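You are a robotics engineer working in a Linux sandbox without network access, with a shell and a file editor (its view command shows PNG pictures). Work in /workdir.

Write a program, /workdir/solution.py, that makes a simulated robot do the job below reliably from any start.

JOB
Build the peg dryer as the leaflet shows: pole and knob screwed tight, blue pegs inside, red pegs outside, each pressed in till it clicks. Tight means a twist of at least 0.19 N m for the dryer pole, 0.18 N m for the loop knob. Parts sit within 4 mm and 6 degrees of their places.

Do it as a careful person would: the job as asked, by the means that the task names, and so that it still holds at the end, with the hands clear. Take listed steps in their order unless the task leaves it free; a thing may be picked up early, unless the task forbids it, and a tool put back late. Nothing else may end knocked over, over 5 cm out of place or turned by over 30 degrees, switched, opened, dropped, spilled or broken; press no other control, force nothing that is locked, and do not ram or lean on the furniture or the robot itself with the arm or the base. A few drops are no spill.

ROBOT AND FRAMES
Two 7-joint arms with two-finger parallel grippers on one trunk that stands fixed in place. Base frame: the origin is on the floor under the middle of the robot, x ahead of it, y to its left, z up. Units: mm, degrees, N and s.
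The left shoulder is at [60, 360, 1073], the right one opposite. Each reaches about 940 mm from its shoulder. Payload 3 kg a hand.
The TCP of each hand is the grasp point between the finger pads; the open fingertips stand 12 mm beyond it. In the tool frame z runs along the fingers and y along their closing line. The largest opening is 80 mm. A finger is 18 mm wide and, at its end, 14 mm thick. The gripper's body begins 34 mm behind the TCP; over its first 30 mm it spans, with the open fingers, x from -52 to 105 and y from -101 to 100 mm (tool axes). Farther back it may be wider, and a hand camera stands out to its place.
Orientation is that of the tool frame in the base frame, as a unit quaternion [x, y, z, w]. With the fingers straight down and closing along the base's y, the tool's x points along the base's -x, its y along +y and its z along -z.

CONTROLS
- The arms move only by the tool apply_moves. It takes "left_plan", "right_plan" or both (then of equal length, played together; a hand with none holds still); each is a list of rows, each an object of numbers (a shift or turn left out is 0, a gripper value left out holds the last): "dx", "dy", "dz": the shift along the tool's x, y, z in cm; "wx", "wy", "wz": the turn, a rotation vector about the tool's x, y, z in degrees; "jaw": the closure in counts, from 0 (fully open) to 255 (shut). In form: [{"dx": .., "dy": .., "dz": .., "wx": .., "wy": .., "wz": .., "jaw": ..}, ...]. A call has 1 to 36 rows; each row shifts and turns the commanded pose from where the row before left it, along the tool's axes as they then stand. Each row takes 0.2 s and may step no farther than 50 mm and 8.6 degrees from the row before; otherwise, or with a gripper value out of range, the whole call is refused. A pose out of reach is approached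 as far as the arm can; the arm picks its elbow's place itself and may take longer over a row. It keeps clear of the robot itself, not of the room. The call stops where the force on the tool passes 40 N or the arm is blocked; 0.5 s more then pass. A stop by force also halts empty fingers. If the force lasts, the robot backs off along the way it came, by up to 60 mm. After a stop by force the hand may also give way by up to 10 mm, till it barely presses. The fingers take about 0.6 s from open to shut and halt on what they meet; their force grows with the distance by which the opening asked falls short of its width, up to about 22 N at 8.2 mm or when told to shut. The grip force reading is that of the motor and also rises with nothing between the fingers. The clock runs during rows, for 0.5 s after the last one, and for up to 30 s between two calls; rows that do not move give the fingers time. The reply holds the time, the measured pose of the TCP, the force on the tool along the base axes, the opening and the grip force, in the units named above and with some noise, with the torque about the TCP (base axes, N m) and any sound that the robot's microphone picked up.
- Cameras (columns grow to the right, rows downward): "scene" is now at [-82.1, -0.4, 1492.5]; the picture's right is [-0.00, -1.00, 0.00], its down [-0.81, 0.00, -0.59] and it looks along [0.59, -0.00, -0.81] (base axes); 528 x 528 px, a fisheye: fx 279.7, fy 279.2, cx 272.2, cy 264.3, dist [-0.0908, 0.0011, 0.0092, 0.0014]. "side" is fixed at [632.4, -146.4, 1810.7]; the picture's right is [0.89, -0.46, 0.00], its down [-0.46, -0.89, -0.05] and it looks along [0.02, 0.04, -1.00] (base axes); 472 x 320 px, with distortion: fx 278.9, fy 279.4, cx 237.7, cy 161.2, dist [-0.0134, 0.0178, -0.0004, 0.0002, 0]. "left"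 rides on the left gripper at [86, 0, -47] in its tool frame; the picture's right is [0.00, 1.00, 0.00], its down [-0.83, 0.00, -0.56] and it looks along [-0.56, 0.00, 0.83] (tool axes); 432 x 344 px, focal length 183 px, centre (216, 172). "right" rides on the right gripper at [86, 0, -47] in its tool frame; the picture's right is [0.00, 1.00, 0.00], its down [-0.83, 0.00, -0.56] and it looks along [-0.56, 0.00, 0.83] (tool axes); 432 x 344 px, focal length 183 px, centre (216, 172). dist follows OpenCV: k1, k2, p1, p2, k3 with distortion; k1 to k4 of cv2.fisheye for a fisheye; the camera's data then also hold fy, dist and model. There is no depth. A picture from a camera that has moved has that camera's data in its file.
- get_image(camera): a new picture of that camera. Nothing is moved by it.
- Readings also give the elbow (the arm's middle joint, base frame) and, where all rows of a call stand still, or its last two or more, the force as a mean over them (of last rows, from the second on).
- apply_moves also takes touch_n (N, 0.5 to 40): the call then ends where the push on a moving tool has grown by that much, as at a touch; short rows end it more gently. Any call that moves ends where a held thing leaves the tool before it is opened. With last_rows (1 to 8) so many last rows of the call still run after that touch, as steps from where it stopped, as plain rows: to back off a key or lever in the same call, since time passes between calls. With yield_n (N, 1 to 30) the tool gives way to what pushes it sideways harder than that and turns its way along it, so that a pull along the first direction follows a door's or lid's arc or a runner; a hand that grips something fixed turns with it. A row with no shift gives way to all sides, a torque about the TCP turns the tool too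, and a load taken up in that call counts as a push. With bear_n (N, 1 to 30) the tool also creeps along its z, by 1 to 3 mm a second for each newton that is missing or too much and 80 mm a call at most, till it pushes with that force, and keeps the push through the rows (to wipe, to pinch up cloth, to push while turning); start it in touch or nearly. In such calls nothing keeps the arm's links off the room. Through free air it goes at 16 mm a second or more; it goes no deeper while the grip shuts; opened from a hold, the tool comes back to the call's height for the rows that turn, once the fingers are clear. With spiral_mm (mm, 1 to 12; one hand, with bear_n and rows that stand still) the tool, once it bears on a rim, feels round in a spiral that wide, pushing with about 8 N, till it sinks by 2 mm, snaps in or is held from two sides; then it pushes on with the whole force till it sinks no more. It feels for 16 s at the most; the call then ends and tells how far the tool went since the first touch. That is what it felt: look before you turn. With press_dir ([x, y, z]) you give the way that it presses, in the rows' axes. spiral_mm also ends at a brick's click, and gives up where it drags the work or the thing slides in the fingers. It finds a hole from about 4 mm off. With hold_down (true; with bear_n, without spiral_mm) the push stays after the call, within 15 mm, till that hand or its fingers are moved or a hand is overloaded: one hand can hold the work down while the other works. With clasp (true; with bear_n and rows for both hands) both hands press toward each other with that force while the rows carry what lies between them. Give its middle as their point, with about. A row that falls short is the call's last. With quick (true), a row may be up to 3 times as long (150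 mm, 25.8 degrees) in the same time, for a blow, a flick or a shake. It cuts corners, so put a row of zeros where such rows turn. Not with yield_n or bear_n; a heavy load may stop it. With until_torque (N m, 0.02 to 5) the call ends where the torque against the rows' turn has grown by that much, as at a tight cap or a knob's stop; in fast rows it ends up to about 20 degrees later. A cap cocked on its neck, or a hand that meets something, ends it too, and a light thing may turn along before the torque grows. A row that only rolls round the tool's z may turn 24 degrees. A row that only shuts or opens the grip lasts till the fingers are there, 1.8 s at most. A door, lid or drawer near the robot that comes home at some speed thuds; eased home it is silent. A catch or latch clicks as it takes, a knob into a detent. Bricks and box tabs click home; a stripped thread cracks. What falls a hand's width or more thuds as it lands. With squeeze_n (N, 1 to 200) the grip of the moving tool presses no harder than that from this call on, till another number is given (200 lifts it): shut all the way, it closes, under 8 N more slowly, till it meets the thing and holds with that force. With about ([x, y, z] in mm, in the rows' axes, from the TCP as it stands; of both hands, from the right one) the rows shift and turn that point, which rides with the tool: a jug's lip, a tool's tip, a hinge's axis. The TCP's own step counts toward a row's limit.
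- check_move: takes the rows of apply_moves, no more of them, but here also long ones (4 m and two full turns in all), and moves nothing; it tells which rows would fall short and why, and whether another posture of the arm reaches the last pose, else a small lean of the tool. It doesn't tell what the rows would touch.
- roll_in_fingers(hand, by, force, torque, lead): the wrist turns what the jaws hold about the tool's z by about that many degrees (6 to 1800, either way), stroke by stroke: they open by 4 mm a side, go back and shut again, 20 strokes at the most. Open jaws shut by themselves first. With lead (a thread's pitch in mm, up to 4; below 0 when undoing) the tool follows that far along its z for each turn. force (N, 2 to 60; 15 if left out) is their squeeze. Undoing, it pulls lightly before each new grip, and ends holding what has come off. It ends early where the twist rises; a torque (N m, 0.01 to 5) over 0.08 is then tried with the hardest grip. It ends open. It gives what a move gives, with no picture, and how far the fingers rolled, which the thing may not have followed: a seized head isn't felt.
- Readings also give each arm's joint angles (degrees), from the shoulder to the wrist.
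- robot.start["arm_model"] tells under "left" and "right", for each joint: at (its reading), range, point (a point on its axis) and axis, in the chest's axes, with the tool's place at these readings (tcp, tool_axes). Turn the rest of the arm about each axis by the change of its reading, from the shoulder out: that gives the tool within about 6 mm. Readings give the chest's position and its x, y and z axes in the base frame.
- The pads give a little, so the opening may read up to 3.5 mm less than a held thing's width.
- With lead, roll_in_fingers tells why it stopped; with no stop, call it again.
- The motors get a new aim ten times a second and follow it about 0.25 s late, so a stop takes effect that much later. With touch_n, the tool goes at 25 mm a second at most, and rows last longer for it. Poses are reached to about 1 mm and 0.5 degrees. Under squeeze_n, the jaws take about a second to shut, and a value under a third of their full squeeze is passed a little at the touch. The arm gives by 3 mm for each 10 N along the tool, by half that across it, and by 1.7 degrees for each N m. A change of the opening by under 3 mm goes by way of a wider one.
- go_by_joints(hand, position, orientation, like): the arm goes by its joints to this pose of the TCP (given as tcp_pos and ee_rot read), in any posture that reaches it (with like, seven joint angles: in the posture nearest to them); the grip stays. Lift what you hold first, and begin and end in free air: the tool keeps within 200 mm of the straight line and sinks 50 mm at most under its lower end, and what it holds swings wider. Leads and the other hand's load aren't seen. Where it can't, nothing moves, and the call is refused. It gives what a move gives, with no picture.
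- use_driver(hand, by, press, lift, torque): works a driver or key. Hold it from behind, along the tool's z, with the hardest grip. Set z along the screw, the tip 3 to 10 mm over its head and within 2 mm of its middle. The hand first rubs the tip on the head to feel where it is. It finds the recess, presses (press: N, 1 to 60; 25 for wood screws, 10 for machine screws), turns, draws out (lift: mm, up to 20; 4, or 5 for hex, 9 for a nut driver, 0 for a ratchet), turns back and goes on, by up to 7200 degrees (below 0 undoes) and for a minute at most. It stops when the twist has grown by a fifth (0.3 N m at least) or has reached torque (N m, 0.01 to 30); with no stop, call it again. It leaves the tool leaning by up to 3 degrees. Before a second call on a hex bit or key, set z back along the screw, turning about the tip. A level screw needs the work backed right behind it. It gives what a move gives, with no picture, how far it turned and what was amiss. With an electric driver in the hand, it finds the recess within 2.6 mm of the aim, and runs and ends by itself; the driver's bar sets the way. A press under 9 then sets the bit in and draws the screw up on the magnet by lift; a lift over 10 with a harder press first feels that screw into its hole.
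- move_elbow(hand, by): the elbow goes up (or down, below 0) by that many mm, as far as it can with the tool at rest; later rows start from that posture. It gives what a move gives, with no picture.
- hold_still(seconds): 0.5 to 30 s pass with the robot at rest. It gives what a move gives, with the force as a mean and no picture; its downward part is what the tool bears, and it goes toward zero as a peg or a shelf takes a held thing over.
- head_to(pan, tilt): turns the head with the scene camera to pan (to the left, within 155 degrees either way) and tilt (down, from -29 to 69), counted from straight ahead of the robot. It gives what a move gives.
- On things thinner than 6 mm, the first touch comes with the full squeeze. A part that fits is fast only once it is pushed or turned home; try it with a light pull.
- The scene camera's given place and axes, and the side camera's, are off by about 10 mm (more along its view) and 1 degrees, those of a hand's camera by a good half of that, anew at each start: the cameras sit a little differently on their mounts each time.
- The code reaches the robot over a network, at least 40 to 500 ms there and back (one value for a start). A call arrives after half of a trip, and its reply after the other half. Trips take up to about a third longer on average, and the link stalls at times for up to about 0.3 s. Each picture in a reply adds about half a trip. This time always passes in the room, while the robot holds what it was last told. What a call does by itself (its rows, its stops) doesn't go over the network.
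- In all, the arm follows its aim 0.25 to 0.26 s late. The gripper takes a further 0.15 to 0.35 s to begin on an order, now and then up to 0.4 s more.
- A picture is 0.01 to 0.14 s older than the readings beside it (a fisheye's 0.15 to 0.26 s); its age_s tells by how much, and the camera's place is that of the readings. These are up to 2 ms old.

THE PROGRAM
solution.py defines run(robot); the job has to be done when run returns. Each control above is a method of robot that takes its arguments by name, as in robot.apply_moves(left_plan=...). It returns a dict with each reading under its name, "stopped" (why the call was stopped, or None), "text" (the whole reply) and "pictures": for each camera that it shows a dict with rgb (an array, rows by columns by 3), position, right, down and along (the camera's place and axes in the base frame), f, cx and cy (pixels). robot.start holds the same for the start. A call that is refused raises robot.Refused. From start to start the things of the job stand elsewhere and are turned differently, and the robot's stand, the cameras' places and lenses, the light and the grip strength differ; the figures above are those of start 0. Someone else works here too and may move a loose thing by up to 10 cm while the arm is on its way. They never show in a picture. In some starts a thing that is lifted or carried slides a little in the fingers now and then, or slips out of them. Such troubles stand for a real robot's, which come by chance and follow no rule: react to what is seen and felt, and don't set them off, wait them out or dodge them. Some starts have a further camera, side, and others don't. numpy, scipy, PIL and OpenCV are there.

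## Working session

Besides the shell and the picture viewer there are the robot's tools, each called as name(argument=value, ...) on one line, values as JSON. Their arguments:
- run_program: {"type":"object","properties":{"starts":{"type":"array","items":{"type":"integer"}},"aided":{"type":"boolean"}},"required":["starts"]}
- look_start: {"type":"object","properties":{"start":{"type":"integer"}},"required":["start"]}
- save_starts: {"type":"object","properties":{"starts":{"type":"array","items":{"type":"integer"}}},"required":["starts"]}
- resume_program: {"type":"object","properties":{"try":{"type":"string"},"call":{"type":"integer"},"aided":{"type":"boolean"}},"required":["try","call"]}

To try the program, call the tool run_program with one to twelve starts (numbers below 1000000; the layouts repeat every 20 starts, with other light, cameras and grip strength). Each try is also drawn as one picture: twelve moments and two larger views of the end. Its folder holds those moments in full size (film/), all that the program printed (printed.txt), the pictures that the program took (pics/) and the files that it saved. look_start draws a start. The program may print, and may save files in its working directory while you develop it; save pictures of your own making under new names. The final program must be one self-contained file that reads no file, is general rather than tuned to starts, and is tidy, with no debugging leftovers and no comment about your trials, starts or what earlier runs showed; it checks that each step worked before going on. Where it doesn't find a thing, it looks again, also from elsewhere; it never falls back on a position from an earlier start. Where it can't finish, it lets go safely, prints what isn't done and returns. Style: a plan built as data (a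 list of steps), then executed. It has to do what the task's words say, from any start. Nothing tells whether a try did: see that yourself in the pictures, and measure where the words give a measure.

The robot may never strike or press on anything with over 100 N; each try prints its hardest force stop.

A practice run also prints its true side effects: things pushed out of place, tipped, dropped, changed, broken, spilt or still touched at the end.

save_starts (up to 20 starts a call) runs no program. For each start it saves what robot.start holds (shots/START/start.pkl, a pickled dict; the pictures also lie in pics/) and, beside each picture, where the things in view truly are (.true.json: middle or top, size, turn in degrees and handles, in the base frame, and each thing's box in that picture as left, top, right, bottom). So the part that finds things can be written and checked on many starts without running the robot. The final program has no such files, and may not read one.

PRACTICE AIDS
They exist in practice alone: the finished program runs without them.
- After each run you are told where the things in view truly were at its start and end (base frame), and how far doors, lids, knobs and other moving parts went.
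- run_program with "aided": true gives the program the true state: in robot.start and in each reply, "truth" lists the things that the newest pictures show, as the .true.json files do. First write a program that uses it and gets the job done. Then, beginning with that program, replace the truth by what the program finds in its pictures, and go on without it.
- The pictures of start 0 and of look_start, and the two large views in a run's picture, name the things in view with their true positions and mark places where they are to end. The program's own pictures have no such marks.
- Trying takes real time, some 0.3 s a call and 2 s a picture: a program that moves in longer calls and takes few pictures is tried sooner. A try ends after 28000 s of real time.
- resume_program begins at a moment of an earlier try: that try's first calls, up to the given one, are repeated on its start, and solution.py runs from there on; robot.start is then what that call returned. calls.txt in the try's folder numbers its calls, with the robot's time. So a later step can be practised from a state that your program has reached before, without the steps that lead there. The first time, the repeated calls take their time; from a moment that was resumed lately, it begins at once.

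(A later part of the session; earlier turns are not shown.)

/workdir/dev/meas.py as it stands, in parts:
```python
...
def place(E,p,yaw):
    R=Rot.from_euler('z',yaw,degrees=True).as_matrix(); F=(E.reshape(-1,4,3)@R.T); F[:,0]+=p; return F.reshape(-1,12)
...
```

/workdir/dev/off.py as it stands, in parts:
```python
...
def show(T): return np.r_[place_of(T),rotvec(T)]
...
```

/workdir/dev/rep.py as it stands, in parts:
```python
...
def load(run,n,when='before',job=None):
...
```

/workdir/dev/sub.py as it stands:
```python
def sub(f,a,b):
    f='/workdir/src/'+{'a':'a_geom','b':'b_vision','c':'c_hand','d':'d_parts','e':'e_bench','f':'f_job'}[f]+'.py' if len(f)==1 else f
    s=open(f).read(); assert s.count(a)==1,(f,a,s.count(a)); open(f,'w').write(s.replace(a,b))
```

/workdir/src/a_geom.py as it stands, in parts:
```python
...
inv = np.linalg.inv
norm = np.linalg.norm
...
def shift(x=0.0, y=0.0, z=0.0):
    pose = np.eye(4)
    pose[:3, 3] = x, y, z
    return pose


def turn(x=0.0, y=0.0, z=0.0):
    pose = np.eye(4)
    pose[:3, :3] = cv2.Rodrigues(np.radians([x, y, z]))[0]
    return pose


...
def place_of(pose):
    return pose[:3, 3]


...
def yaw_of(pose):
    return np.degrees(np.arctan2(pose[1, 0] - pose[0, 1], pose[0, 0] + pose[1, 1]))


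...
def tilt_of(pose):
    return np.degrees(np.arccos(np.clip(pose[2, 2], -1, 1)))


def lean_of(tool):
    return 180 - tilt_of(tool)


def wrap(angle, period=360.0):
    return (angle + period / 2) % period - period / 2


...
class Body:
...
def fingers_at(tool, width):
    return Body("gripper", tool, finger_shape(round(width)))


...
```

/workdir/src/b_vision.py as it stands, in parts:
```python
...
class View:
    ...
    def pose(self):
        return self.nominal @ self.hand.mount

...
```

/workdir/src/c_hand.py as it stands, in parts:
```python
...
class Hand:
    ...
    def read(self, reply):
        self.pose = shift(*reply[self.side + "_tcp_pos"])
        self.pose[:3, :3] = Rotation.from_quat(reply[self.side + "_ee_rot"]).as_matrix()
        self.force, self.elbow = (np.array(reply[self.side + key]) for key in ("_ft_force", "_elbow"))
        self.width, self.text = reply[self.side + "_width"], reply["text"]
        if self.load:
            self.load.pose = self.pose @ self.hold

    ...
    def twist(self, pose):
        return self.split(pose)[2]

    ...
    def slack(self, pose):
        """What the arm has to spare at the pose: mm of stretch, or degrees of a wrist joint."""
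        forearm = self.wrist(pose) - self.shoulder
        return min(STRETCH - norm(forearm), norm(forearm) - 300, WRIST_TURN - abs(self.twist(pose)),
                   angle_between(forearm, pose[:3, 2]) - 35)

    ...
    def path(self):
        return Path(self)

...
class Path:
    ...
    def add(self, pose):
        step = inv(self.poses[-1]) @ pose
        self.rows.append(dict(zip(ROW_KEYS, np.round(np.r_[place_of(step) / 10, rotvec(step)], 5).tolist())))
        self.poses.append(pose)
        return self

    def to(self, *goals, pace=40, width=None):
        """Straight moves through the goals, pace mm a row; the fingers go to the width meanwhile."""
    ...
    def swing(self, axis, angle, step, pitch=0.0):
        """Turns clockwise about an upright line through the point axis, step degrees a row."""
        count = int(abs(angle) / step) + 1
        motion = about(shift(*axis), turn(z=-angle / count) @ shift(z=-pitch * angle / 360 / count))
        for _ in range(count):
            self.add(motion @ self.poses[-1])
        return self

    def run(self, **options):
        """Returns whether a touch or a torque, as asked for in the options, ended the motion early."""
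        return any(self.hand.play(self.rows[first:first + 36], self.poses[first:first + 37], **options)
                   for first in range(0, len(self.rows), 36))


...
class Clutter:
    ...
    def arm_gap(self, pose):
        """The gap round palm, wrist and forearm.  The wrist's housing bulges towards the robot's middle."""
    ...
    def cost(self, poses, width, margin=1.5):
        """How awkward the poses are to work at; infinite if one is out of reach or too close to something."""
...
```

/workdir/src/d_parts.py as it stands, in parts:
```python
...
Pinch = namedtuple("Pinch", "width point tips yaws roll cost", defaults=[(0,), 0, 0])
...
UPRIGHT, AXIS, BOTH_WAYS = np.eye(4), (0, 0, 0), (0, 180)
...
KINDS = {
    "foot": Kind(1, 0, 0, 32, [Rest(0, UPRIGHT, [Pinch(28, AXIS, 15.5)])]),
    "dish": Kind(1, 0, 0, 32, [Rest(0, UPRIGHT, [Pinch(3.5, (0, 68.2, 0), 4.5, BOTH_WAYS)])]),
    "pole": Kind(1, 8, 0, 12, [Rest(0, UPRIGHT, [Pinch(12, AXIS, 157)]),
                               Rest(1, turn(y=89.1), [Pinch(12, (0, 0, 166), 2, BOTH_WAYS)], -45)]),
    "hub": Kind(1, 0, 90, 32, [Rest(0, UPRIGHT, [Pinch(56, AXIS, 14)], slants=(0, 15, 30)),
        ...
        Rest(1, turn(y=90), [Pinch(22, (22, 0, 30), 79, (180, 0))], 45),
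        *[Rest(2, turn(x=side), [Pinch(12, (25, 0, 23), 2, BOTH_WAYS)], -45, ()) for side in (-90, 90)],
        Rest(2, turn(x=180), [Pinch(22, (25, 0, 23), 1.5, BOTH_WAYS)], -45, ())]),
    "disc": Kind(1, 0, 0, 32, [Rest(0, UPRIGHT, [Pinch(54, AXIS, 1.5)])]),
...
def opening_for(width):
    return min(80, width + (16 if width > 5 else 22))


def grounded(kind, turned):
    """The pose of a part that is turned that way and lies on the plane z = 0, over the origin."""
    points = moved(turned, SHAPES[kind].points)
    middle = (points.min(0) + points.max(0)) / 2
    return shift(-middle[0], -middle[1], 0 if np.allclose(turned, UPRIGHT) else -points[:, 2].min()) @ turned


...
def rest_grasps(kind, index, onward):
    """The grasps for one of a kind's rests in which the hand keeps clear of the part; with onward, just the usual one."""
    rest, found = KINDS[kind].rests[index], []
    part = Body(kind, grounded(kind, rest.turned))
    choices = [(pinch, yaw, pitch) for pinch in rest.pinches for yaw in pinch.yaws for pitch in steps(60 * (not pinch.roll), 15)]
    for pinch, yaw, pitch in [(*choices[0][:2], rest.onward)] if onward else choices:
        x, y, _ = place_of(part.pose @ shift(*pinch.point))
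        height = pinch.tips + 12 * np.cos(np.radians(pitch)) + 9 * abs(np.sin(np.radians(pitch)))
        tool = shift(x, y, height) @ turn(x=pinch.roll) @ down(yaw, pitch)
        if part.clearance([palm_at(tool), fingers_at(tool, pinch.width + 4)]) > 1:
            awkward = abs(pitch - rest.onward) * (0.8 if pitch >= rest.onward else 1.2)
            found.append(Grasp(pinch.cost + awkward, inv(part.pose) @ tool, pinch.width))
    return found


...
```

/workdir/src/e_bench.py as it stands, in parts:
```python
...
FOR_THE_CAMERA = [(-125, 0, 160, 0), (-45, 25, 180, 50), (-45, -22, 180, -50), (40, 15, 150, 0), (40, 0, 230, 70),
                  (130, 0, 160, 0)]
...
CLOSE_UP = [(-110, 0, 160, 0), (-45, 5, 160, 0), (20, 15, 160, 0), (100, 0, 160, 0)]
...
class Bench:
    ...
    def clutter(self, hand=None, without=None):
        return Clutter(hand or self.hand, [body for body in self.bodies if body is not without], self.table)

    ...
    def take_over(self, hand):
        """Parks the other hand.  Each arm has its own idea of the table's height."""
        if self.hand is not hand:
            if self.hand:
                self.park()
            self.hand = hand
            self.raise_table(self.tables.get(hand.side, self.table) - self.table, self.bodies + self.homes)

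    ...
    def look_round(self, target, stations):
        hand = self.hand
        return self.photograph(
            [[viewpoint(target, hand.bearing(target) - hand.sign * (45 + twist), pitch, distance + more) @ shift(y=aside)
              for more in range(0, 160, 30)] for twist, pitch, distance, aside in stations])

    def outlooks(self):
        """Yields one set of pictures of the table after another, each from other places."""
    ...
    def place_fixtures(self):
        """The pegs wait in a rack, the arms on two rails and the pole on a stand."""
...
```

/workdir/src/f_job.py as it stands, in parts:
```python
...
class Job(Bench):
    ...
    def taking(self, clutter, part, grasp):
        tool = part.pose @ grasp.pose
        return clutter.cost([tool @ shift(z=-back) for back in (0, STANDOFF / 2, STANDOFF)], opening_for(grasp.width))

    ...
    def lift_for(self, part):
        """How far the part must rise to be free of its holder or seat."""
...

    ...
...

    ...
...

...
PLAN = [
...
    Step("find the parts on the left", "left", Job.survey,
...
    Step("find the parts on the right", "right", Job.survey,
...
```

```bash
        others = [body for body in self.bodies if body is not part]
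        return next((rise for rise in range(10, 91, 10) if part.copy(shift(z=rise) @ part.pose).clearance(others, 8) > 6), 10)

    def pick(self, part, grasp):
        hand, opening = self.hand, opening_for(grasp.width)
        for reach in (15, 6):
            self.travel(part.pose @ grasp.pose @ shift(z=-STANDOFF), opening)
            if self.locate(part, hand.look(), reach) < 3:
                break
        self.reach_in(part.pose @ grasp.pose, part.kind)
        self.locate(part, hand.look(), 6)
        off = inv(hand.pose) @ part.pose @ grasp.pose
        if norm(place_of(off)[:2]) > 2.5:
            hand.path().to(hand.aim @ shift(*place_of(off)[:2]), pace=3).rest(1).run(touch_n=5)
            off = inv(hand.pose) @ part.pose @ grasp.pose
        start, lift = hand.aim, self.lift_for(part)
        self.loose.remove(part)
        hand.load, hand.grasp = part, grasp
        hand.hold = hand.gripped = shift(off[0, 3], 0, off[2, 3]) @ turn(y=rotvec(off)[1]) @ inv(grasp.pose)
        hand.path().jaw(0).up(6, 3).up(lift - 6, 12).run()
        if not hand.holds(grasp.width):
            hand.load = None
            hand.path().to(start, pace=5).run(touch_n=4)
            raise Trouble("the fingers missed the %s" % part.kind)

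    def let_go(self, width):
        self.hand.load = None
        self.hand.path().jaw(opening_for(width)).back(STANDOFF, 15).rest(2).run()

    def lower(self, place):
        """Lowers the held part into the place by touch, trying a little aside where it catches."""
        hand, height = self.hand, place.entry + 2
        tool = place.pose @ inv(hand.hold)
        ahead = turn(z=hand.yaw(tool))[:3, :2]
        for nudge in NUDGES:
            goal = shift(*(ahead @ nudge)) @ tool
            path = hand.path().to(shift(z=height + 2) @ goal, pace=5).rest(1)
            if not path.to(shift(z=-18) @ goal, pace=3).run(touch_n=5):
                raise Trouble("the %s met nothing at its place" % hand.load.kind)
            height = hand.pose[2, 3] - tool[2, 3]
            if height < place.play:
                return
            if height > place.entry + 8:
                break
        raise Trouble("the %s does not go into its place" % hand.load.kind)

    def set_down(self, user):
        """Lays the held part down where the user, a hand, can best take it up again."""
        hand, part = self.hand, self.hand.load
        spots, onward = self.free_spots(part, user), self.clutter(user)
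        for stage, again in [(0, onward), (1, onward), (2, onward), (0, None), (None, None)]:
            place = self.place_for_load(self.resting_places(part, hand.hold, stage, spots), again)
            if place:
                break
        else:
            raise Trouble("there is no place to lay the %s down" % part.kind)
        self.travel(shift(z=place.entry + HOVER) @ place.pose @ inv(hand.hold))
        self.check_load(hand.look())
        self.lower(place)
        self.let_go(hand.grasp.width)
        self.inspect(part.kind, part.copy(place.settled).middle)

    def sits_in(self, part, seat):
        """Whether a loose part has already got into the seat; a peg may still stand proud."""
        off = inv(self.seat_pose(seat)) @ part.pose
        return (norm(off[:2, 3]) < 4 and -4 < off[2, 3] < seat.play + 13 * ("peg" in seat.kind) and tilt_of(off) < 10
                and (seat.kind != "arm" or abs(yaw_of(off)) < 10))

    def fetch(self, seat):
        """Gets a part into the fingers, held so that it can go into the seat.  One that lies badly is first laid
        down better, if need be by the other hand.  Returns False if a part turns out to be in the seat already."""
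        user = self.hand
        for _ in range(6):
            if user.load:
                if self.place_for_load(self.seat_places(seat, user, user.hold)):
                    return True
                self.set_down(user)
            if self.missing(seat.kind):
                self.take_stock(seat.kind)
            if not seat.onto:
                self.choose_spot()
            parts = sorted((part for part in self.loose if part.kind == seat.kind),
                           key=lambda part: norm(place_of(part.pose) - place_of(self.seat_pose(seat))))
            if parts and self.sits_in(parts[0], seat):
                self.loose.remove(parts[0])
                self.built[seat.name] = parts[0]
                return False
            for part in parts:
                plan = self.plan(part, seat)
                if plan:
                    break
            else:
                raise Trouble("no %s is to be seen where it can be gripped" % seat.kind)
            self.take_over(plan[0])
            self.pick(part, plan[1])
            if self.hand is not user:
                self.set_down(user)
                self.take_over(user)
        raise Trouble("the %s can't be gripped so that it goes in" % seat.kind)

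    def bring(self, seat):
        """Carries the held part to just above its seat, looking at both.  Returns the place to lower it into."""
        hand = self.hand
        for looks in range(5):
            place = self.place_for_load(self.seat_places(seat, hand, hand.hold))
            if not place:
                raise Trouble("there is no way to bring the %s to its place" % seat.name)
            above = shift(z=seat.entry + HOVER) @ place.pose @ inv(hand.hold)
            off = inv(hand.aim) @ above
            if looks and norm(place_of(off)) < 3 and norm(rotvec(off)) < 3:
                return place
            self.travel(above)
            view = hand.look()
            if not self.check_load(view):
                raise Trouble("the %s is not properly in the fingers" % seat.kind)
            if seat.onto:
                self.track_dryer([view])
        raise Trouble("the %s does not keep still" % seat.kind)

    def click(self, name):
        for force in (12, 14):
            if not self.hand.heard_click():
                self.hand.path().up(-9, 1).run(touch_n=force)
        if self.hand.heard_click():
            self.fast.add(name)

    def press_home(self, seat):
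        """Presses on the head of a peg that has not been heard to click."""
        hand, peg = self.hand, self.built[seat.name]
        clutter, head = self.clutter(without=peg), self.seat_pose(seat) @ shift(z=peg.shape.height + 12)
        options = [(pitch + abs(hand.twist(head @ spin @ down(0))) / 25, head @ spin @ down(0, pitch))
                   for spin in spins(0) for pitch in (0, 15)]
        tool = cheapest(options, lambda tool: clutter.cost([tool, shift(z=40) @ tool], 0))[1]
        if tool is None:
            raise Trouble("there is no way to press on the " + seat.name)
        self.travel(shift(z=40) @ tool, 0)
        hand.path().to(shift(z=-4) @ tool, pace=3).run(touch_n=4)
        self.click(seat.name)
        peg.pose = self.seat_pose(seat)
        hand.path().up(STANDOFF, 15).jaw(40).run()

    def start_thread(self, seat):
        """Gives the held part a first turn about its own axis, and tries with a light pull whether it holds."""
        hand = self.hand
        hand.path().swing(hand.load.middle, min(265, hand.twist(hand.aim) + 145), 7.5, seat.pitch).run()
        rest = hand.aim
        if not hand.path().up(5, 0.8).run(touch_n=3):
            raise Trouble("the thread of the %s did not take" % seat.name)
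        hand.path().to(rest, pace=2).run()

    def check_seated(self, seat, play):
        """Looks whether the part sits as deep as it should, and if it doesn't seem so, again from all sides.
        A part that does not is counted as astray."""
        for stations in (None, ALL_ROUND):
            views = self.look_round(self.built[seat.name].middle, stations) if stations else [self.hand.look()]
            if views:
                self.track_dryer(views)
                if seat.name in self.fast or self.height_in(seat, views) < play:
                    return
        del self.built[seat.name]
        raise Trouble("the %s does not sit in its place" % seat.name)

    def install(self, name):
        hand, seat = self.hand, SEATS[name]
        if name not in self.built and self.fetch(seat):
            part = hand.load
            self.lower(self.bring(seat))
            if "peg" in seat.kind:
                self.click(name)
            if seat.pitch:
                self.start_thread(seat)
            pose = self.seat_pose(seat)
            part.pose = pose @ shift(z=max(0, part.pose[2, 3] - pose[2, 3]) if seat.pitch else 0)
            self.built[name] = part
            self.let_go(hand.grasp.width)
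        if "peg" in seat.kind and name not in self.fast:
            self.press_home(seat)
        self.check_seated(seat, seat.play + 2 if seat.pitch else 3)

    # Turning the screwed parts

    def axis(self, name):
        return shift(*self.built.get("pole", self.built["foot"]).middle[:2], self.built[name].pose[2, 3])

    def close_in(self, name, grip):
        """Brings the open fingers round the dryer's axis, placed so that the hand can make the grip's turn.
        Returns the tool's pose relative to the part's axis."""
        hand, clutter, axis = self.hand, self.clutter(), self.axis(name)

        def extra(tool):
            turned = [axis @ turn(z=-angle) @ tool for angle in np.linspace(0, grip.sweep, grip.sweep // 15 + 1)]
            if any(abs(hand.twist(a) - hand.twist(b)) > 90 for a, b in zip(turned, turned[1:])):
                return np.inf
            return clutter.cost(turned + [turned[end] @ shift(z=-STANDOFF) for end in (0, -1)], opening_for(grip.width), 0)

        tools = [spin @ shift(z=grip.height) @ down(0, grip.lean) for spin in spins(5)]
        tool = cheapest([(abs(hand.twist(axis @ tool) + 60 * hand.sign - grip.sweep / 2) / 20, tool) for tool in tools], extra)[1]
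        if tool is None:
            raise Trouble("there is no way to get a grip on the " + name)
        self.travel(axis @ tool @ shift(z=-STANDOFF), opening_for(grip.width))
        self.track_dryer([hand.look()])
        self.reach_in(self.axis(name) @ tool, name)
        return tool

    def clasp(self, name, grip, tool, press):
        """Centres the open fingers on the part, shuts them and presses down by that many mm."""
        hand = self.hand
        self.track_dryer([hand.look()])
        hand.path().to(self.axis(name) @ tool, pace=3).jaw(0).up(-press, 1).run()
        if not hand.holds(grip.width):
            raise Trouble("the fingers missed the " + name)

    def screw_down(self, name, grip):
        """Turns a part whose thread has taken, stroke by stroke, until it resists."""
        hand, seat, part = self.hand, SEATS[name], self.built[name]
        tool, feed = self.close_in(name, grip), seat.pitch * STROKE / 360
        for _ in range(int(seat.play / feed) + 2):
            self.clasp(name, grip, tool, 0.5)
            resists = hand.path().roll(STROKE, seat.pitch).run(until_torque=0.08)
            height = part.pose[2, 3] - self.seat_pose(seat)[2, 3]
            part.pose = shift(z=-min(feed, height)) @ part.pose
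            if resists and height < 2 + feed:
                break
            turned = hand.twist(self.axis(name) @ tool) - hand.twist(hand.aim)
            hand.path().jaw(opening_for(grip.width)).roll(-turned).to(self.axis(name) @ tool).run()
        self.let_go(grip.width)
        part.pose = self.seat_pose(seat)
        views = [hand.look()]
        self.track_dryer(views)
        height = self.height_in(seat, views)
        if 3.5 < height < np.inf:
            part.pose = shift(z=height) @ part.pose
            raise Trouble("the %s still stands proud" % name)

    def tighten(self, name, grip):
        """Turns a part slowly until the torque has ended three strokes, each with a new grip."""
        hand, tool, stops = self.hand, self.close_in(name, grip), 0
        for _ in range(14):
            self.clasp(name, grip, tool, 1.5)
            axis, yaw = place_of(self.axis(name)), hand.yaw(hand.aim)
            stops += hand.path().swing(axis, grip.sweep, 2.5).run(until_torque=TORQUES[stops])
            if stops == len(TORQUES):
                self.fast.add(name)
                return self.let_go(grip.width)
            hand.path().jaw(opening_for(grip.width)).swing(axis, hand.yaw(hand.aim) - yaw, 7).up(1.5, 2).run()
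        raise Trouble("the %s does not get tight" % name)

    # After a trouble

    def back_off(self):
        """Up and away from whatever the hand was at.  A part that does not come along is left where it is."""
        hand = self.hand
        if hand.load:
            start = hand.aim
            if hand.slack(shift(z=20) @ start) < 0 or not hand.path().up(self.lift_for(hand.load), 3).run(touch_n=14):
                return
            hand.load = None
            hand.path().to(start, pace=2).run()
        path = hand.path().jaw(min(80, hand.width + 14))
        path.back(40 if hand.slack(hand.aim @ shift(z=-40)) > 0 else 0, 5).run(touch_n=8)

    def centre_dryer(self):
        """Carries what is built back to its spot, with the hand that is nearer to it."""
        foot = self.built["foot"]
        self.take_over(min(self.hands.values(), key=lambda hand: norm(foot.middle - hand.shoulder)))
        self.study()
        hand, name = self.hand, next(name for name in HANDLES if name in self.built)
        self.clasp(name, HANDLES[name], self.close_in(name, HANDLES[name]), 0)
        start, way = place_of(hand.pose), self.spot - foot.middle[:2]
        hand.path().up(9, 2).rest(2).run()
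        hand.path().to(shift(*way) @ hand.aim, pace=5).run(touch_n=6)
        hand.path().up(-12, 1.5).run(touch_n=8)
        self.shift_dryer(place_of(hand.pose) - start)
        self.let_go(HANDLES[name].width)

    def recover(self, user, afresh):
        """Gets ready to try a step again.  With afresh, a held part is laid down, to be gripped anew."""
        self.back_off()
        astray = "foot" in self.built and norm(self.built["foot"].middle[:2] - self.spot) > 25
        if self.hand.load and (afresh or astray or self.hand is not user):
            self.set_down(user)
        if astray:
            self.centre_dryer()
        self.take_over(user)
        if self.built:
            self.study()

    def empty_hand(self):
        if self.hand.load:
            self.set_down(self.hand)


# ----------------------------------------------------------------------------------------
# The plan

Step = namedtuple("Step", "title hand action details", defaults=[{}])
PLAN = [
    Step("move the hands aside", "left", Job.clear_the_view),
    Step("find the parts on the left", "left", Job.survey,
         dict(kinds=("hub", "disc", "arm", "knob"), marks=("hub", "disc"))),
    Step("find the parts on the right", "right", Job.survey,
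         dict(kinds=("foot", "dish", "blue peg", "red peg", "pole"), marks=("blue peg", "red peg"))),
    Step("stand the foot within reach", "right", Job.install, dict(name="foot")),
    Step("lay the dish on the foot", "right", Job.install, dict(name="dish")),
    Step("start the pole on its thread", "right", Job.install, dict(name="pole")),
    Step("screw the pole down", "right", Job.screw_down, dict(name="pole", grip=Grip(170, 12, 0, STROKE))),
    Step("tighten the pole", "right", Job.tighten, dict(name="pole", grip=Grip(138, 36, 60, 45))),
    Step("measure the pole", "left", Job.study),
    Step("put the hub on", "left", Job.install, dict(name="hub")),
    *[Step("put %s in" % name, "left", Job.install, dict(name=name)) for name in ARMS],
    Step("lay the disc on", "left", Job.install, dict(name="disc")),
    Step("start the knob on its thread", "left", Job.install, dict(name="knob")),
    Step("screw the knob down", "left", Job.screw_down, dict(name="knob", grip=Grip(17, 30, 0, STROKE))),
    Step("tighten the knob", "left", Job.tighten, dict(name="knob", grip=Grip(16, 30, 0, 85))),
    Step("measure the arms", "right", Job.study),
    *[Step("press in the " + name, "right", Job.install, dict(name=name)) for name in SEATS if "peg" in name],
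    Step("take the hands away", "right", Job.park),
]
ATTEMPTS = 8


def attempt(job, robot, step):
    """Does a step, trying again after a trouble.  Returns whether it got done."""
    hand = job.hands[step.hand]
    for count in range(ATTEMPTS):
        try:
            if count:
                job.recover(hand, afresh=count % 2 == 0)
            job.take_over(hand)
            step.action(job, **step.details)
            return True
        except (Trouble, robot.Refused) as trouble:
            print("%s: %s" % (step.title, trouble))
    return False


def run(robot):
    job = Job(robot)
    for index, step in enumerate(PLAN):
        if not attempt(job, robot, step):
            for action in (job.back_off, job.empty_hand, job.park):
                with contextlib.suppress(Trouble, robot.Refused):
                    action()
            print("Not done:", "; ".join(left.title for left in PLAN[index:]))
            return
        print("done:", step.title)
EOF
python3 - <<'EOF'
exec(open('/workdir/dev/sub.py').read())
sub('d','''    "blue peg": Kind(4, 8, 0, 32, PEG_RESTS),
    "red peg": Kind(4, 8, 0, 32, PEG_RESTS),
''','''    "blue peg": PEG_KIND,
    "red peg": PEG_KIND,
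''')
sub('d','''PEG_RESTS = [Rest(0, UPRIGHT, [Pinch(20, AXIS, 57.5)], slants=()),
             Rest(1, turn(y=85.1), [Pinch(20, (0, 0, 62), 1.5, BOTH_WAYS)], -45),
             Rest(2, turn(y=180), [Pinch(13.8, AXIS, 13)], slants=())]
''','''PEG_KIND = Kind(4, 8, 0, 32, [Rest(0, UPRIGHT, [Pinch(20, AXIS, 57.5)], slants=()),
                              Rest(1, turn(y=85.1), [Pinch(20, (0, 0, 62), 1.5, BOTH_WAYS)], -45),
                              Rest(2, turn(y=180), [Pinch(13.8, AXIS, 13)], slants=())])
''')
EOF
cat > dev/wrap.py <<'EOF'


# ======================= development wrapper (not part of the final program) =======================
import pickle as _pk, time as _tm, traceback as _tb, base64 as _b64, zlib as _zl
np.set_printoptions(precision=2, suppress=True, linewidth=220)
_S = dict(n=0, t=0.0, job=None, views=[], cpu=_tm.process_time(), truth=None)
def _show(T): return np.r_[place_of(T), rotvec(T)]
def _dump(b): return (b.kind, b.pose.copy(), None)
def _state(job):
    return dict(table=job.table, tables=dict(job.tables), loose=[_dump(b) for b in job.loose], homes=[_dump(b) for b in job.homes], spot=job.spot,
                built={k: _dump(b) for k, b in job.built.items()}, tight=set(job.fast), side=job.hand.side if job.hand else None,
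                hands={s: dict(mount=h.mount.copy(), offset=h.offset.copy(), aim=h.aim.copy(), pose=h.pose.copy(), width=h.width, hold=h.hold, gripped=h.gripped,
                               grasp=tuple(h.grasp) if h.grasp else None, load=_dump(h.load) if h.load else None) for s, h in job.hands.items()})
def _body(d): return Body(d[0], d[1])
def _restore(job, st):
    job.table, job.tables, job.fast, job.spot = st['table'], dict(st['tables']), set(st['tight']), st.get('spot', WORK_SPOT)
    job.loose = [_body(d) for d in st.get('homes', [])]; job.place_fixtures()
    job.loose = [_body(d) for d in st['loose']]; job.built = {k: _body(d) for k, d in st['built'].items()}
    for s, h in job.hands.items():
        d = st['hands'][s]
        for k in ('mount', 'offset', 'aim', 'pose', 'width', 'hold', 'gripped'): setattr(h, k, d[k])
        h.load = _body(d['load']) if d['load'] else None
        h.grasp = Grasp(*d['grasp']) if d.get('grasp') else Grasp(0, np.eye(4), h.width + 1)
    job.hand = job.hands[st['side']] if st['side'] else None
def _flush():
    for rec in _S['views']:
        rec['after'] = _state(_S['job']); _pk.dump(rec, open('v%04d.pkl' % rec['n'], 'wb'))
    _S['views'] = []
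def _swivel(r, side):
    h = _S['job'].hands[side]; T = shift(*r[side + '_tcp_pos']); T[:3, :3] = Rotation.from_quat(r[side + '_ee_rot']).as_matrix()
    a = h.wrist(T) - h.shoulder; a /= norm(a); e = np.array(r[side + '_elbow']) - h.shoulder; e -= a * (e @ a)
    return np.degrees(np.arcsin(e @ np.cross([0, 0, 1], a) / norm(e) / norm(a[:2])))
class _Robot:
    def __init__(s, r): s._r = r; s.start = r.start; s.Refused = r.Refused
    def __getattr__(s, name):
        def call(**k):
            _flush(); _S['n'] += 1
            r = getattr(s._r, name)(**k)
            _S['t'] = r.get('time', _S['t'])
            if name == 'get_image' and k['camera'] in ('left', 'right'):
                pic = dict(r['pictures'][k['camera']]); pic['rgb'] = cv2.imencode('.png', np.asarray(pic['rgb']))[1].tobytes()
                _S['views'].append(dict(n=_S['n'], side=k['camera'], pic=pic, truth=r.get('truth'), before=_state(_S['job']))); _S['truth'] = r.get('truth')
                print('  #%d look %s' % (_S['n'], k['camera']))
            elif name in ('apply_moves', 'move_elbow'):
                side = k.get('hand') or ('left' if 'left_plan' in k else 'right')
                ex = [l[:160] for l in r['text'].split('\n') if not l.startswith(('time', 'left_', 'right_', 'chest', 'head pan', 'left joints', 'right joints', 'stops so far')) and 'as much as was asked' not in l and l.strip()]
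                T = np.eye(4); T[:3, :3] = Rotation.from_quat(r[side + '_ee_rot']).as_matrix(); T = T @ turn(y=180)
                print('  #%d t%.0f %s%s%s' % (_S['n'], _S['t'], side[0].upper(), len(k[side + '_plan']) if side + '_plan' in k else 'ELBOW', ' TOUCH' if r['stopped'] else ''), r[side + '_tcp_pos'], 'yaw %.0f tilt %.1f' % (yaw_of(T), tilt_of(T)),
                      'F', r[side + '_ft_force'], 'T', r[side + '_torque'], 'w', r[side + '_width'], 'q7 %.0f' % r[side + '_joint angles'][6], 'sw %.0f' % _swivel(r, side), ('>> ' + ' | '.join(ex)) if ex else '')
            return r
        return call
_NAMES = {'foot': 'weighted foot', 'dish': 'drip dish', 'pole': 'dryer pole', 'hub': 'square hub', 'arm': 'dryer arm', 'disc': 'lock disc', 'knob': 'loop knob', 'blue peg': 'fork peg', 'red peg': 'fork peg'}
def _vs(b):
    c = [t for t in _S['truth'] or [] if t['name'] == _NAMES.get(b.kind)]
    if not c: return ''
    t = min(c, key=lambda t: norm(b.middle - t['centre']))
    return '(est-true %s tilt %s)' % (np.round(b.middle - t['centre'], 1), t['tilt'])
def _yaws(): return 'YAWS ' + ' '.join('%s %s' % (t['name'].split()[-1], t.get('turn', t.get('yaw'))) for t in _S['truth'] or [] if t['name'].split()[-1] in ('foot', 'pole', 'knob', 'hub'))
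def _after(cls, name, fn):
    old = getattr(cls, name) if cls else globals()[name]
    def new(*a, **k):
        t = _tm.process_time(); _S['scans'] = _S['scans'][-4:]; r = old(*a, **k); fn(r, _tm.process_time() - t, *a, **k); return r
    setattr(cls, name, new) if cls else globals().__setitem__(name, new)
_S['scans'] = []; _S['fits'] = []; _S['support'] = {}
def _fitlog(r, dt, *a, **k): _S['support'] = {b.kind[:4]: round(float(v), 2) for b, v in r.items()}; _S['fits'] = _S['fits'][-1:] + [round(float(list(r.values())[0]), 2)]
def _desc(b): return '%s %s tilt %.0f' % (b.kind, np.round(b.middle), tilt_of(b.pose))
_after(Freedom, 'scan', lambda r, dt, f, *a, **k: _S['scans'].append((round(float(r), 2), f.used.copy())))
_after(None, 'fit', _fitlog)
_after(None, 'search', lambda r, dt, v, kind, *a, **k: print('    search %s %.1fs' % (kind, dt), ['%.2f@%d,%d,%d' % (s, *b.middle) for s, b in r[:7]]))
_after(None, 'polish', lambda r, dt, v, g, o, level: r[0] > 0.4 and print('    polish %.2f' % r[0], 'level' if level else 'free', _desc(r[1]), _vs(r[1])))
_after(Bench, 'identify', lambda r, dt, j, v, kind, near: print('    identify %.1fs missing %d' % (dt, j.missing(kind)), _desc(j.loose[-1]) if j.loose else ''))
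_after(None, 'fit_mount', lambda r, dt, v, bodies, o: print('    mount %.1fs' % dt, _show(v[0].hand.mount), 'rise %.2f' % r, 'offset', v[0].hand.offset, len(v), _S['support'], *['\n       %s %s %s' % (b.kind, _show(b.pose)[[0, 1, 2, 5]], _vs(b)) for b in bodies]))
_after(Bench, 'locate', lambda r, dt, j, p, *a: print('    locate %s moved %.2f scores' % (p.kind, r), _S['scans'][-3][0], _S['scans'][-1][0], 'supports', _S['fits'], _show(p.pose)[[0, 1, 2, 5]], _vs(p)))
_after(Bench, 'check_load', lambda r, dt, j, v: print('    load', r, 'scores', _S['scans'][-3][0], _S['scans'][-1][0], 'supports', _S['fits'], _S['scans'][-1][1][[0, 2, 4]], 'SLID' if j.hand.gripped is j.hand.hold else '', 'hold-anchor', _show(j.hand.hold @ inv(j.hand.gripped)), _vs(v.load), '%.1fs' % dt))
_after(Bench, 'track_dryer', lambda r, dt, j, *a, **k: print('    dryer %.1fs table %.2f' % (dt, j.table), _S['support'], ' '.join('%s%s' % (n[0] + n[-1], np.round(np.r_[place_of(b.pose), yaw_of(b.pose), tilt_of(b.pose)], 1)[:2 if n in ('foot', 'dish', 'pole') else 5]) for n, b in j.built.items() if n in ('foot', 'pole', 'hub')), _vs(j.built.get('pole', j.built['foot'])), _yaws()))
_after(Bench, 'height_in', lambda r, dt, j, seat, v: print('    seated', seat.name, r, 'score %.2f' % _S['scans'][-1][0], _S['scans'][-1][1], _vs(j.built[seat.name])))
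_after(Job, 'lower', lambda r, dt, j, place: print('    lowered', j.hand.load.kind, 'off', place_of(j.hand.load.pose) - place_of(place.pose)))
_after(Clutter, 'route', lambda r, dt, c, *a: dt > 1 and print('    route %.1fs' % dt))
_after(Job, 'plan', lambda r, dt, j, part, seat: print('    plan %.1fs' % dt, _desc(part), r and '%s cost %.0f yaw %.0f lean %.0f' % (r[0].side, r[1].cost, r[0].yaw(part.pose @ r[1].pose), lean_of(part.pose @ r[1].pose))))
_after(Job, 'place_for_load', lambda r, dt, j, *a: r and r.settled is not None and print('    resting place %.1fs' % dt, _desc(j.hand.load.copy(r.pose)), 'lean %.0f' % lean_of(r.pose @ inv(j.hand.hold))))
_init = Job.__init__
def _newinit(j, robot): _init(j, robot); _S['job'] = j
Job.__init__ = _newinit
_attempt = attempt
def attempt(job, robot, step):
    i = next((i for i, s in enumerate(PLAN) if s is step), -1)
    _pk.dump(dict(state=_state(job), n=_S['n'], step=i), open('s%02d.pkl' % i, 'wb'))
    print('== STEP %d %s (call %d, t %.0f, cpu %.0f)' % (i, step.title, _S['n'], _S['t'], _tm.process_time() - _S['cpu']))
    if i == _STOP: raise SystemExit
    return _attempt(job, robot, step)
_run = run
def run(robot):
    try:
        if _RESUME:
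            d = _pk.loads(_zl.decompress(_b64.b64decode(_RESUME))); r = _Robot(robot)
            r.start = d['start']; job = Job(r); _restore(job, d['state']); _S['n'] = d['n']
            for step in PLAN[d['step']:]:
                if not attempt(job, r, step): print('FAILED'); break
        else: _run(_Robot(robot))
    except SystemExit: pass
    except Exception: print(_tb.format_exc())
    _flush(); print('== END t %.0f cpu %.0f' % (_S['t'], _tm.process_time() - _S['cpu']))
EOF
python3 dev/build.py dev; python3 -c "
import pickle
r=pickle.load(open('runs/018_start2/v0115.pkl','rb')); print(r['truth'][0])"
```

```text
1911 lines
{'name': 'weighted foot', 'centre': [661.0, -33.0, 767.0], 'size': [152.0, 152.0, 36.0], 'yaw': -166.0, 'tilt': 0, 'foot_top_z': [749.0, 785.0]}
```

```bash
cd /workdir; ls shots | tr '\n' ' '; ls shots/3 shots/3/pics; python3 -c "
import json
d=json.load(open('shots/3/pics/000_scene.true.json')); 
for t in (d if isinstance(d,list) else d['things']): print(t)" | cut -c1-220; python3 - <<'EOF'
exec(open('/workdir/dev/off.py').read())
for k,kind in KINDS.items():
    for i,r in enumerate(kind.rests):
        if r.pinches:
            g=rest_grasps(k,i,False); P=grounded(k,r.turned)
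            print(k,i,len(g),len(rest_grasps(k,i,True)),[(int(round(yaw_of(P@x.pose@turn(y=180)))),int(round(lean_of(P@x.pose)*np.sign(-(P@x.pose)[2,0]+1e-6)))) for x in g])
d=pickle.load(open('/workdir/runs/018_start2/s02.pkl','rb'))
for b in d['state']['loose']: print(b[0],show(b[1])[[0,1,2,5]])
EOF
```

```text
0 1 10 11 12 13 14 15 16 17 18 19 2 3 4 5 6 7 8 9 shots/3:
pics
start.pkl

shots/3/pics:
000_left.json
000_left.png
000_left.true.json
000_right.json
000_right.png
000_right.true.json
000_scene.json
000_scene.png
000_scene.true.json
000_side.json
000_side.png
000_side.true.json
{'name': 'weighted foot', 'centre': [750.0, -40.0, 767.0], 'size': [152.0, 152.0, 36.0], 'yaw': -92.0, 'tilt': 0, 'foot_top_z': [749.0, 785.0], 'box': [236, 276, 275, 305]}
{'name': 'drip dish', 'centre': [804.0, -266.0, 758.0], 'size': [140.0, 140.0, 18.0], 'yaw': -92.0, 'tilt': 0, 'foot_top_z': [749.0, 767.0], 'box': [292, 264, 325, 290]}
{'name': 'square hub', 'centre': [625.0, 129.0, 760.0], 'size': [56.0, 56.0, 22.0], 'yaw': -92.0, 'tilt': 0, 'foot_top_z': [749.0, 771.0], 'box': [203, 306, 220, 323]}
{'name': 'lock disc', 'centre': [627.0, 224.0, 753.0], 'size': [54.0, 54.0, 9.0], 'yaw': -92.0, 'tilt': 0, 'foot_top_z': [749.0, 758.0], 'box': [180, 310, 194, 323]}
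{'name': 'dryer arm', 'centre': [715.0, 241.0, 766.0], 'size': [122.0, 22.0, 29.0], 'yaw': -92.0, 'tilt': 0, 'foot_top_z': [752.0, 781.0], 'box': [169, 292, 200, 302]}
{'name': 'dryer arm', 'centre': [767.0, 240.0, 766.0], 'size': [122.0, 22.0, 29.0], 'yaw': -92.0, 'tilt': 0, 'foot_top_z': [752.0, 781.0], 'box': [172, 283, 201, 293]}
{'name': 'dryer arm', 'centre': [819.0, 238.0, 766.0], 'size': [122.0, 22.0, 29.0], 'yaw': -92.0, 'tilt': 0, 'foot_top_z': [752.0, 781.0], 'box': [173, 275, 202, 285]}
{'name': 'dryer arm', 'centre': [871.0, 237.0, 766.0], 'size': [122.0, 22.0, 29.0], 'yaw': -92.0, 'tilt': 0, 'foot_top_z': [752.0, 781.0], 'box': [176, 267, 203, 277]}
{'name': 'dryer pole', 'centre': [810.0, -417.0, 855.0], 'size': [36.0, 36.0, 197.0], 'yaw': -92.0, 'tilt': 0, 'foot_top_z': [757.0, 954.0], 'box': [338, 234, 351, 275]}
{'name': 'loop knob', 'centre': [630.0, 314.0, 770.0], 'size': [32.0, 30.0, 43.0], 'yaw': -92.0, 'tilt': 0, 'foot_top_z': [749.0, 791.0], 'box': [160, 310, 169, 320]}
{'name': 'fork peg', 'centre': [604.0, -368.0, 790.0], 'size': [20.0, 20.0, 66.0], 'yaw': -92.0, 'tilt': 0, 'foot_top_z': [757.0, 823.0]}
{'name': 'fork peg', 'centre': [649.0, -370.0, 790.0], 'size': [20.0, 20.0, 66.0], 'yaw': -92.0, 'tilt': 0, 'foot_top_z': [757.0, 823.0]}
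{'name': 'fork peg', 'centre': [606.0, -278.0, 790.0], 'size': [20.0, 20.0, 66.0], 'yaw': -92.0, 'tilt': 0, 'foot_top_z': [757.0, 823.0]}
{'name': 'fork peg', 'centre': [652.0, -235.0, 790.0], 'size': [20.0, 20.0, 66.0], 'yaw': -92.0, 'tilt': 0, 'foot_top_z': [757.0, 823.0]}
{'name': 'fork peg', 'centre': [605.0, -323.0, 790.0], 'size': [20.0, 20.0, 66.0], 'yaw': -92.0, 'tilt': 0, 'foot_top_z': [757.0, 823.0]}
{'name': 'fork peg', 'centre': [650.0, -325.0, 790.0], 'size': [20.0, 20.0, 66.0], 'yaw': -92.0, 'tilt': 0, 'foot_top_z': [757.0, 823.0]}
foot 0 6 1 [(0, -45), (0, -30), (0, -15), (0, 0), (0, 15), (0, 30)]
dish 0 6 1 [(0, -15), (0, 0), (0, 15), (180, -15), (180, 0), (180, 15)]
pole 0 9 1 [(0, -60), (0, -45), (0, -30), (0, -15), (0, 0), (0, 15), (0, 30), (0, 45), (0, 60)]
pole 1 11 1 [(0, -60), (0, -45), (0, -30), (0, -15), (0, 0), (180, -15), (180, 0), (180, 15), (180, 30), (180, 45), (180, 60)]
hub 0 9 1 [(0, -60), (0, -45), (0, -30), (0, -15), (0, 0), (0, 15), (0, 30), (0, 45), (0, 60)]
hub 1 18 1 [(0, -60), (0, -45), (0, -30), (0, -15), (0, 0), (0, 15), (0, 30), (0, 45), (0, 60), (180, -60), (180, -45), (180, -30), (180, -15), (180, 0), (180, 15), (180, 30), (180, 45), (180, 60)]
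arm 0 13 1 [(0, -30), (0, -15), (0, 0), (0, 15), (0, 30), (0, 45), (0, 60), (180, -60), (180, -45), (180, -30), (180, -15), (180, 0), (180, 15)]
arm 2 10 1 [(180, 0), (180, 15), (180, 30), (180, 45), (180, 60), (0, -60), (0, -45), (0, -30), (0, -15), (0, 0)]
arm 3 11 0 [(0, -30), (0, -15), (0, 0), (0, 15), (0, 30), (0, 45), (180, -45), (180, -30), (180, -15), (180, 0), (180, 15)]
arm 4 11 0 [(0, -30), (0, -15), (0, 0), (0, 15), (0, 30), (0, 45), (180, -45), (180, -30), (180, -15), (180, 0), (180, 15)]
arm 5 13 0 [(0, -30), (0, -15), (0, 0), (0, 15), (0, 30), (0, 45), (0, 60), (180, -60), (180, -45), (180, -30), (180, -15), (180, 0), (180, 15)]
disc 0 9 1 [(0, -60), (0, -45), (0, -30), (0, -15), (0, 0), (0, 15), (0, 30), (0, 45), (0, 60)]
knob 0 9 1 [(0, -60), (0, -45), (0, -30), (0, -15), (0, 0), (0, 15), (0, 30), (0, 45), (0, 60)]
knob 1 18 1 [(0, -60), (0, -45), (0, -30), (0, -15), (0, 0), (0, 15), (0, 30), (0, 45), (0, 60), (180, -60), (180, -45), (180, -30), (180, -15), (180, 0), (180, 15), (180, 30), (180, 45), (180, 60)]
blue peg 0 9 1 [(0, -60), (0, -45), (0, -30), (0, -15), (0, 0), (0, 15), (0, 30), (0, 45), (0, 60)]
blue peg 1 15 1 [(0, -60), (0, -45), (0, -30), (0, -15), (0, 0), (0, 15), (0, 30), (180, -45), (180, -30), (180, -15), (180, 0), (180, 15), (180, 30), (180, 45), (180, 60)]
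blue peg 2 2 0 [(0, -45), (0, 60)]
red peg 0 9 1 [(0, -60), (0, -45), (0, -30), (0, -15), (0, 0), (0, 15), (0, 30), (0, 45), (0, 60)]
red peg 1 15 1 [(0, -60), (0, -45), (0, -30), (0, -15), (0, 0), (0, 15), (0, 30), (180, -45), (180, -30), (180, -15), (180, 0), (180, 15), (180, 30), (180, 45), (180, 60)]
red peg 2 2 0 [(0, -45), (0, 60)]
hub [612.57 140.24 748.63  -0.22]
disc [612.8  235.33 748.58   0.  ]
arm [752.31 309.67 751.54 -90.3 ]
arm [700.25 309.8  751.61 -90.26]
arm [804.35 309.48 751.48 -90.26]
arm [856.25 309.21 751.48 -90.22]
knob [613.34 325.04 748.66  89.75]
foot [742.31 -25.13 748.81   0.  ]
dish [ 801.81 -250.17  748.63    0.  ]
blue peg [ 604.04 -357.25  756.49    0.  ]
blue peg [ 604.24 -267.17  756.55    0.  ]
blue peg [ 649.3  -267.33  756.5     0.  ]
red peg [ 604.37 -222.12  756.57    0.  ]
red peg [ 649.14 -357.36  756.48    0.  ]
red peg [ 649.16 -312.26  756.51    0.  ]
red peg [ 649.4  -222.35  756.62    0.  ]
pole [ 811.38 -400.35  756.58    0.  ]
blue peg [ 604.05 -312.19  756.53    0.  ]
```

```bash
cd /workdir; python3 - <<'EOF'
exec(open('/workdir/dev/sub.py').read())
sub('d','Pinch(13.8, AXIS, 13)','Pinch(13.8, AXIS, 14.5)')
sub('d','fingers_at(tool, pinch.width + 4)]) > 1:','fingers_at(tool, pinch.width + 6)]) > 1:')
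sub('d','[Pinch(12, (25, 0, 23), 2, BOTH_WAYS)]','[Pinch(12, (25, 0, 23), 2, (180, 0))]')
sub('d','[Pinch(22, (25, 0, 23), 1.5, BOTH_WAYS)]','[Pinch(22, (25, 0, 23), 1.5, (180, 0))]')
EOF
cat > dev/dry.py <<'EOF'
"""kinematic dry run with perfect perception"""
exec(open('/workdir/dev/off.py').read())
import json,copy
_st=pickle.load(open('/workdir/shots/0/start.pkl','rb'))
def layout(n):
    d=pickle.load(open('/workdir/runs/018_start2/s02.pkl','rb'))['state']['loose']
    T=json.load(open('/workdir/shots/%d/pics/000_scene.true.json'%n)); T=T if isinstance(T,list) else T['things']
    f=[t for t in T if t['name']=='weighted foot'][0]
    M=shift(*f['centre'][:2])@turn(z=wrap(f['yaw']+90.3,90))@shift(-742.3,25.1,0)
    return [Body(k,M@p) for k,p,_ in d]
class R:
    start=_st
    class Refused(Exception): pass
VERB=False
def say(*a):
    if VERB: print('     ',*a)
class DHand(Hand):
    clock=0
    def play(s,rows,poses,**o):
        for r in rows:
            assert norm([r['dx'],r['dy'],r['dz']])<=5 and (norm([r['wx'],r['wy'],r['wz']])<=8.6 or (abs(r['wx'])+abs(r['wy'])<1e-3 and abs(r['wz'])<=24)),r
            if 'jaw' in r: s.width=max(80*(1-r['jaw']/255), s.grasp.width-1 if s.load else 0)
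        m=min(s.slack(p) for p in poses)
        if m<-4: print('   !! slack %.0f'%m)
        DHand.clock+=0.2*len(rows)+0.9
        s.aim=s.pose=poses[-1]
        if s.load: s.load.pose=s.pose@s.hold
        return False
    def look(s): DHand.clock+=1; return None
    def raise_elbow(s): pass
    def holds(s,w): return True
    def heard_click(s): return True
class DJob(Job):
    def __init__(s,n):
        Job.__init__(s,R); s.hands={k:DHand(R,k) for k in s.hands}; s.loose=layout(n); s.table=748.6; s.place_fixtures(); s.costs=[]; s.moves=0
    def survey(s,kinds,marks):
        next(s.outlooks()); t=np.mean([p.middle+[0,0,p.shape.height/2] for p in s.loose if p.kind in marks],0)
        v=s.look_round(t,FOR_THE_CAMERA); say('survey views',len(v))
    def locate(s,*a): return 0
    def check_load(s,v): return True
    def track_dryer(s,*a,**k): pass
    def height_in(s,*a): return 0
    def lower(s,place):
        s.hand.path().to(place.pose@inv(s.hand.hold),pace=3).run(); s.last=place
        if place.settled is not None: s.moves+=1; say('set down',s.hand.side,s.hand.load.kind,np.round(s.hand.load.middle),'tilt %.0f -> %.0f lean %.0f'%(tilt_of(place.pose),tilt_of(place.settled),lean_of(s.hand.aim)))
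        else: say('seat: lean %.0f twist %.0f slack %.0f cost %.0f'%(lean_of(s.hand.aim),s.hand.twist(s.hand.aim),s.hand.slack(s.hand.aim),s.clutter().cost([s.hand.aim],opening_for(s.hand.grasp.width))))
    def inspect(s,kind,p):
        v=s.look_round(p,CLOSE_UP); s.loose.append(Body(kind,s.last.settled)); say('close-ups',len(v))
    def start_thread(s,seat):
        a=min(265,s.hand.twist(s.hand.aim)+145); say('first turn %.0f'%a); s.hand.path().swing(s.hand.load.middle,a,7.5,seat.pitch).run()
    def pick(s,part,grasp):
        t=part.pose@grasp.pose; say('pick',s.hand.side,part.kind,np.round(part.middle),'tilt %.0f lean %.0f twist %.0f slack %.0f cost %.0f+%.0f lift %d'%(tilt_of(part.pose),lean_of(t),s.hand.twist(t),s.hand.slack(t),grasp.cost,s.taking(s.clutter(without=part),part,grasp),s.lift_for(part)))
        Job.pick(s,part,grasp)
    def tighten(s,name,grip):
        t=s.close_in(name,grip); T=s.axis(name)@t; say('tighten twist %.0f slack %.0f gap %.0f'%(s.hand.twist(T),s.hand.slack(T),s.clutter().arm_gap(T)))
        s.hand.path().swing(place_of(T),grip.sweep,2.5).run(); s.fast.add(name); s.let_go(grip.width)
    def take_stock(s,kind): raise AssertionError
def go(j,steps):
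    for i,st in steps:
        t=time.time(); c=DHand.clock
        try:
            j.take_over(j.hands[st.hand]); getattr(j,st.action.__name__)(**st.details)
        except Trouble as e: print('   TROUBLE',i,st.title,e); return False
        if VERB: print(i,st.title,'cpu %.1f clock %.0f'%(time.time()-t,DHand.clock-c))
    return True
if __name__=='__main__' and sys.argv[0].endswith('dry.py'):
    VERB=len(sys.argv)==2
    for n in map(int,sys.argv[1:]):
        j=DJob(n); DHand.clock=0; t=time.time(); ok=go(j,enumerate(PLAN)); print('layout',n,ok,'set-downs',j.moves,'clock %.0f cpu %.0f'%(DHand.clock,time.time()-t),flush=True)
EOF
OMP_NUM_THREADS=1 python3 dev/dry.py 3
```

```text
0 move the hands aside cpu 0.0 clock 4Traceback (most recent call last):
  File "/workdir/dev/dry.py", line 69, in <module>
    j=DJob(n); DHand.clock=0; t=time.time(); ok=go(j,enumerate(PLAN)); print('layout',n,ok,'set-downs',j.moves,'clock %.0f cpu %.0f'%(DHand.clock,time.time()-t),flush=True)
                                                ~~^^^^^^^^^^^^^^^^^^^
  File "/workdir/dev/dry.py", line 62, in go
    j.take_over(j.hands[st.hand]); getattr(j,st.action.__name__)(**st.details)
                                   ~~~~~~~~~~~~~~~~~~~~~~~~~~~~~^^^^^^^^^^^^^^
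  File "/workdir/dev/dry.py", line 37, in survey
    next(s.outlooks()); t=np.mean([p.middle+[0,0,p.shape.height/2] for p in s.loose if p.kind in marks],0)
    ~~~~^^^^^^^^^^^^^^
  File "src", line 1116, in outlooks
  File "src", line 1101, in photograph
  File "src", line 1068, in travel
  File "src", line 879, in route
  File "src", line 856, in ways
  File "src", line 847, in exits
TypeError: can't multiply sequence by non-int of type 'numpy.bool'
```

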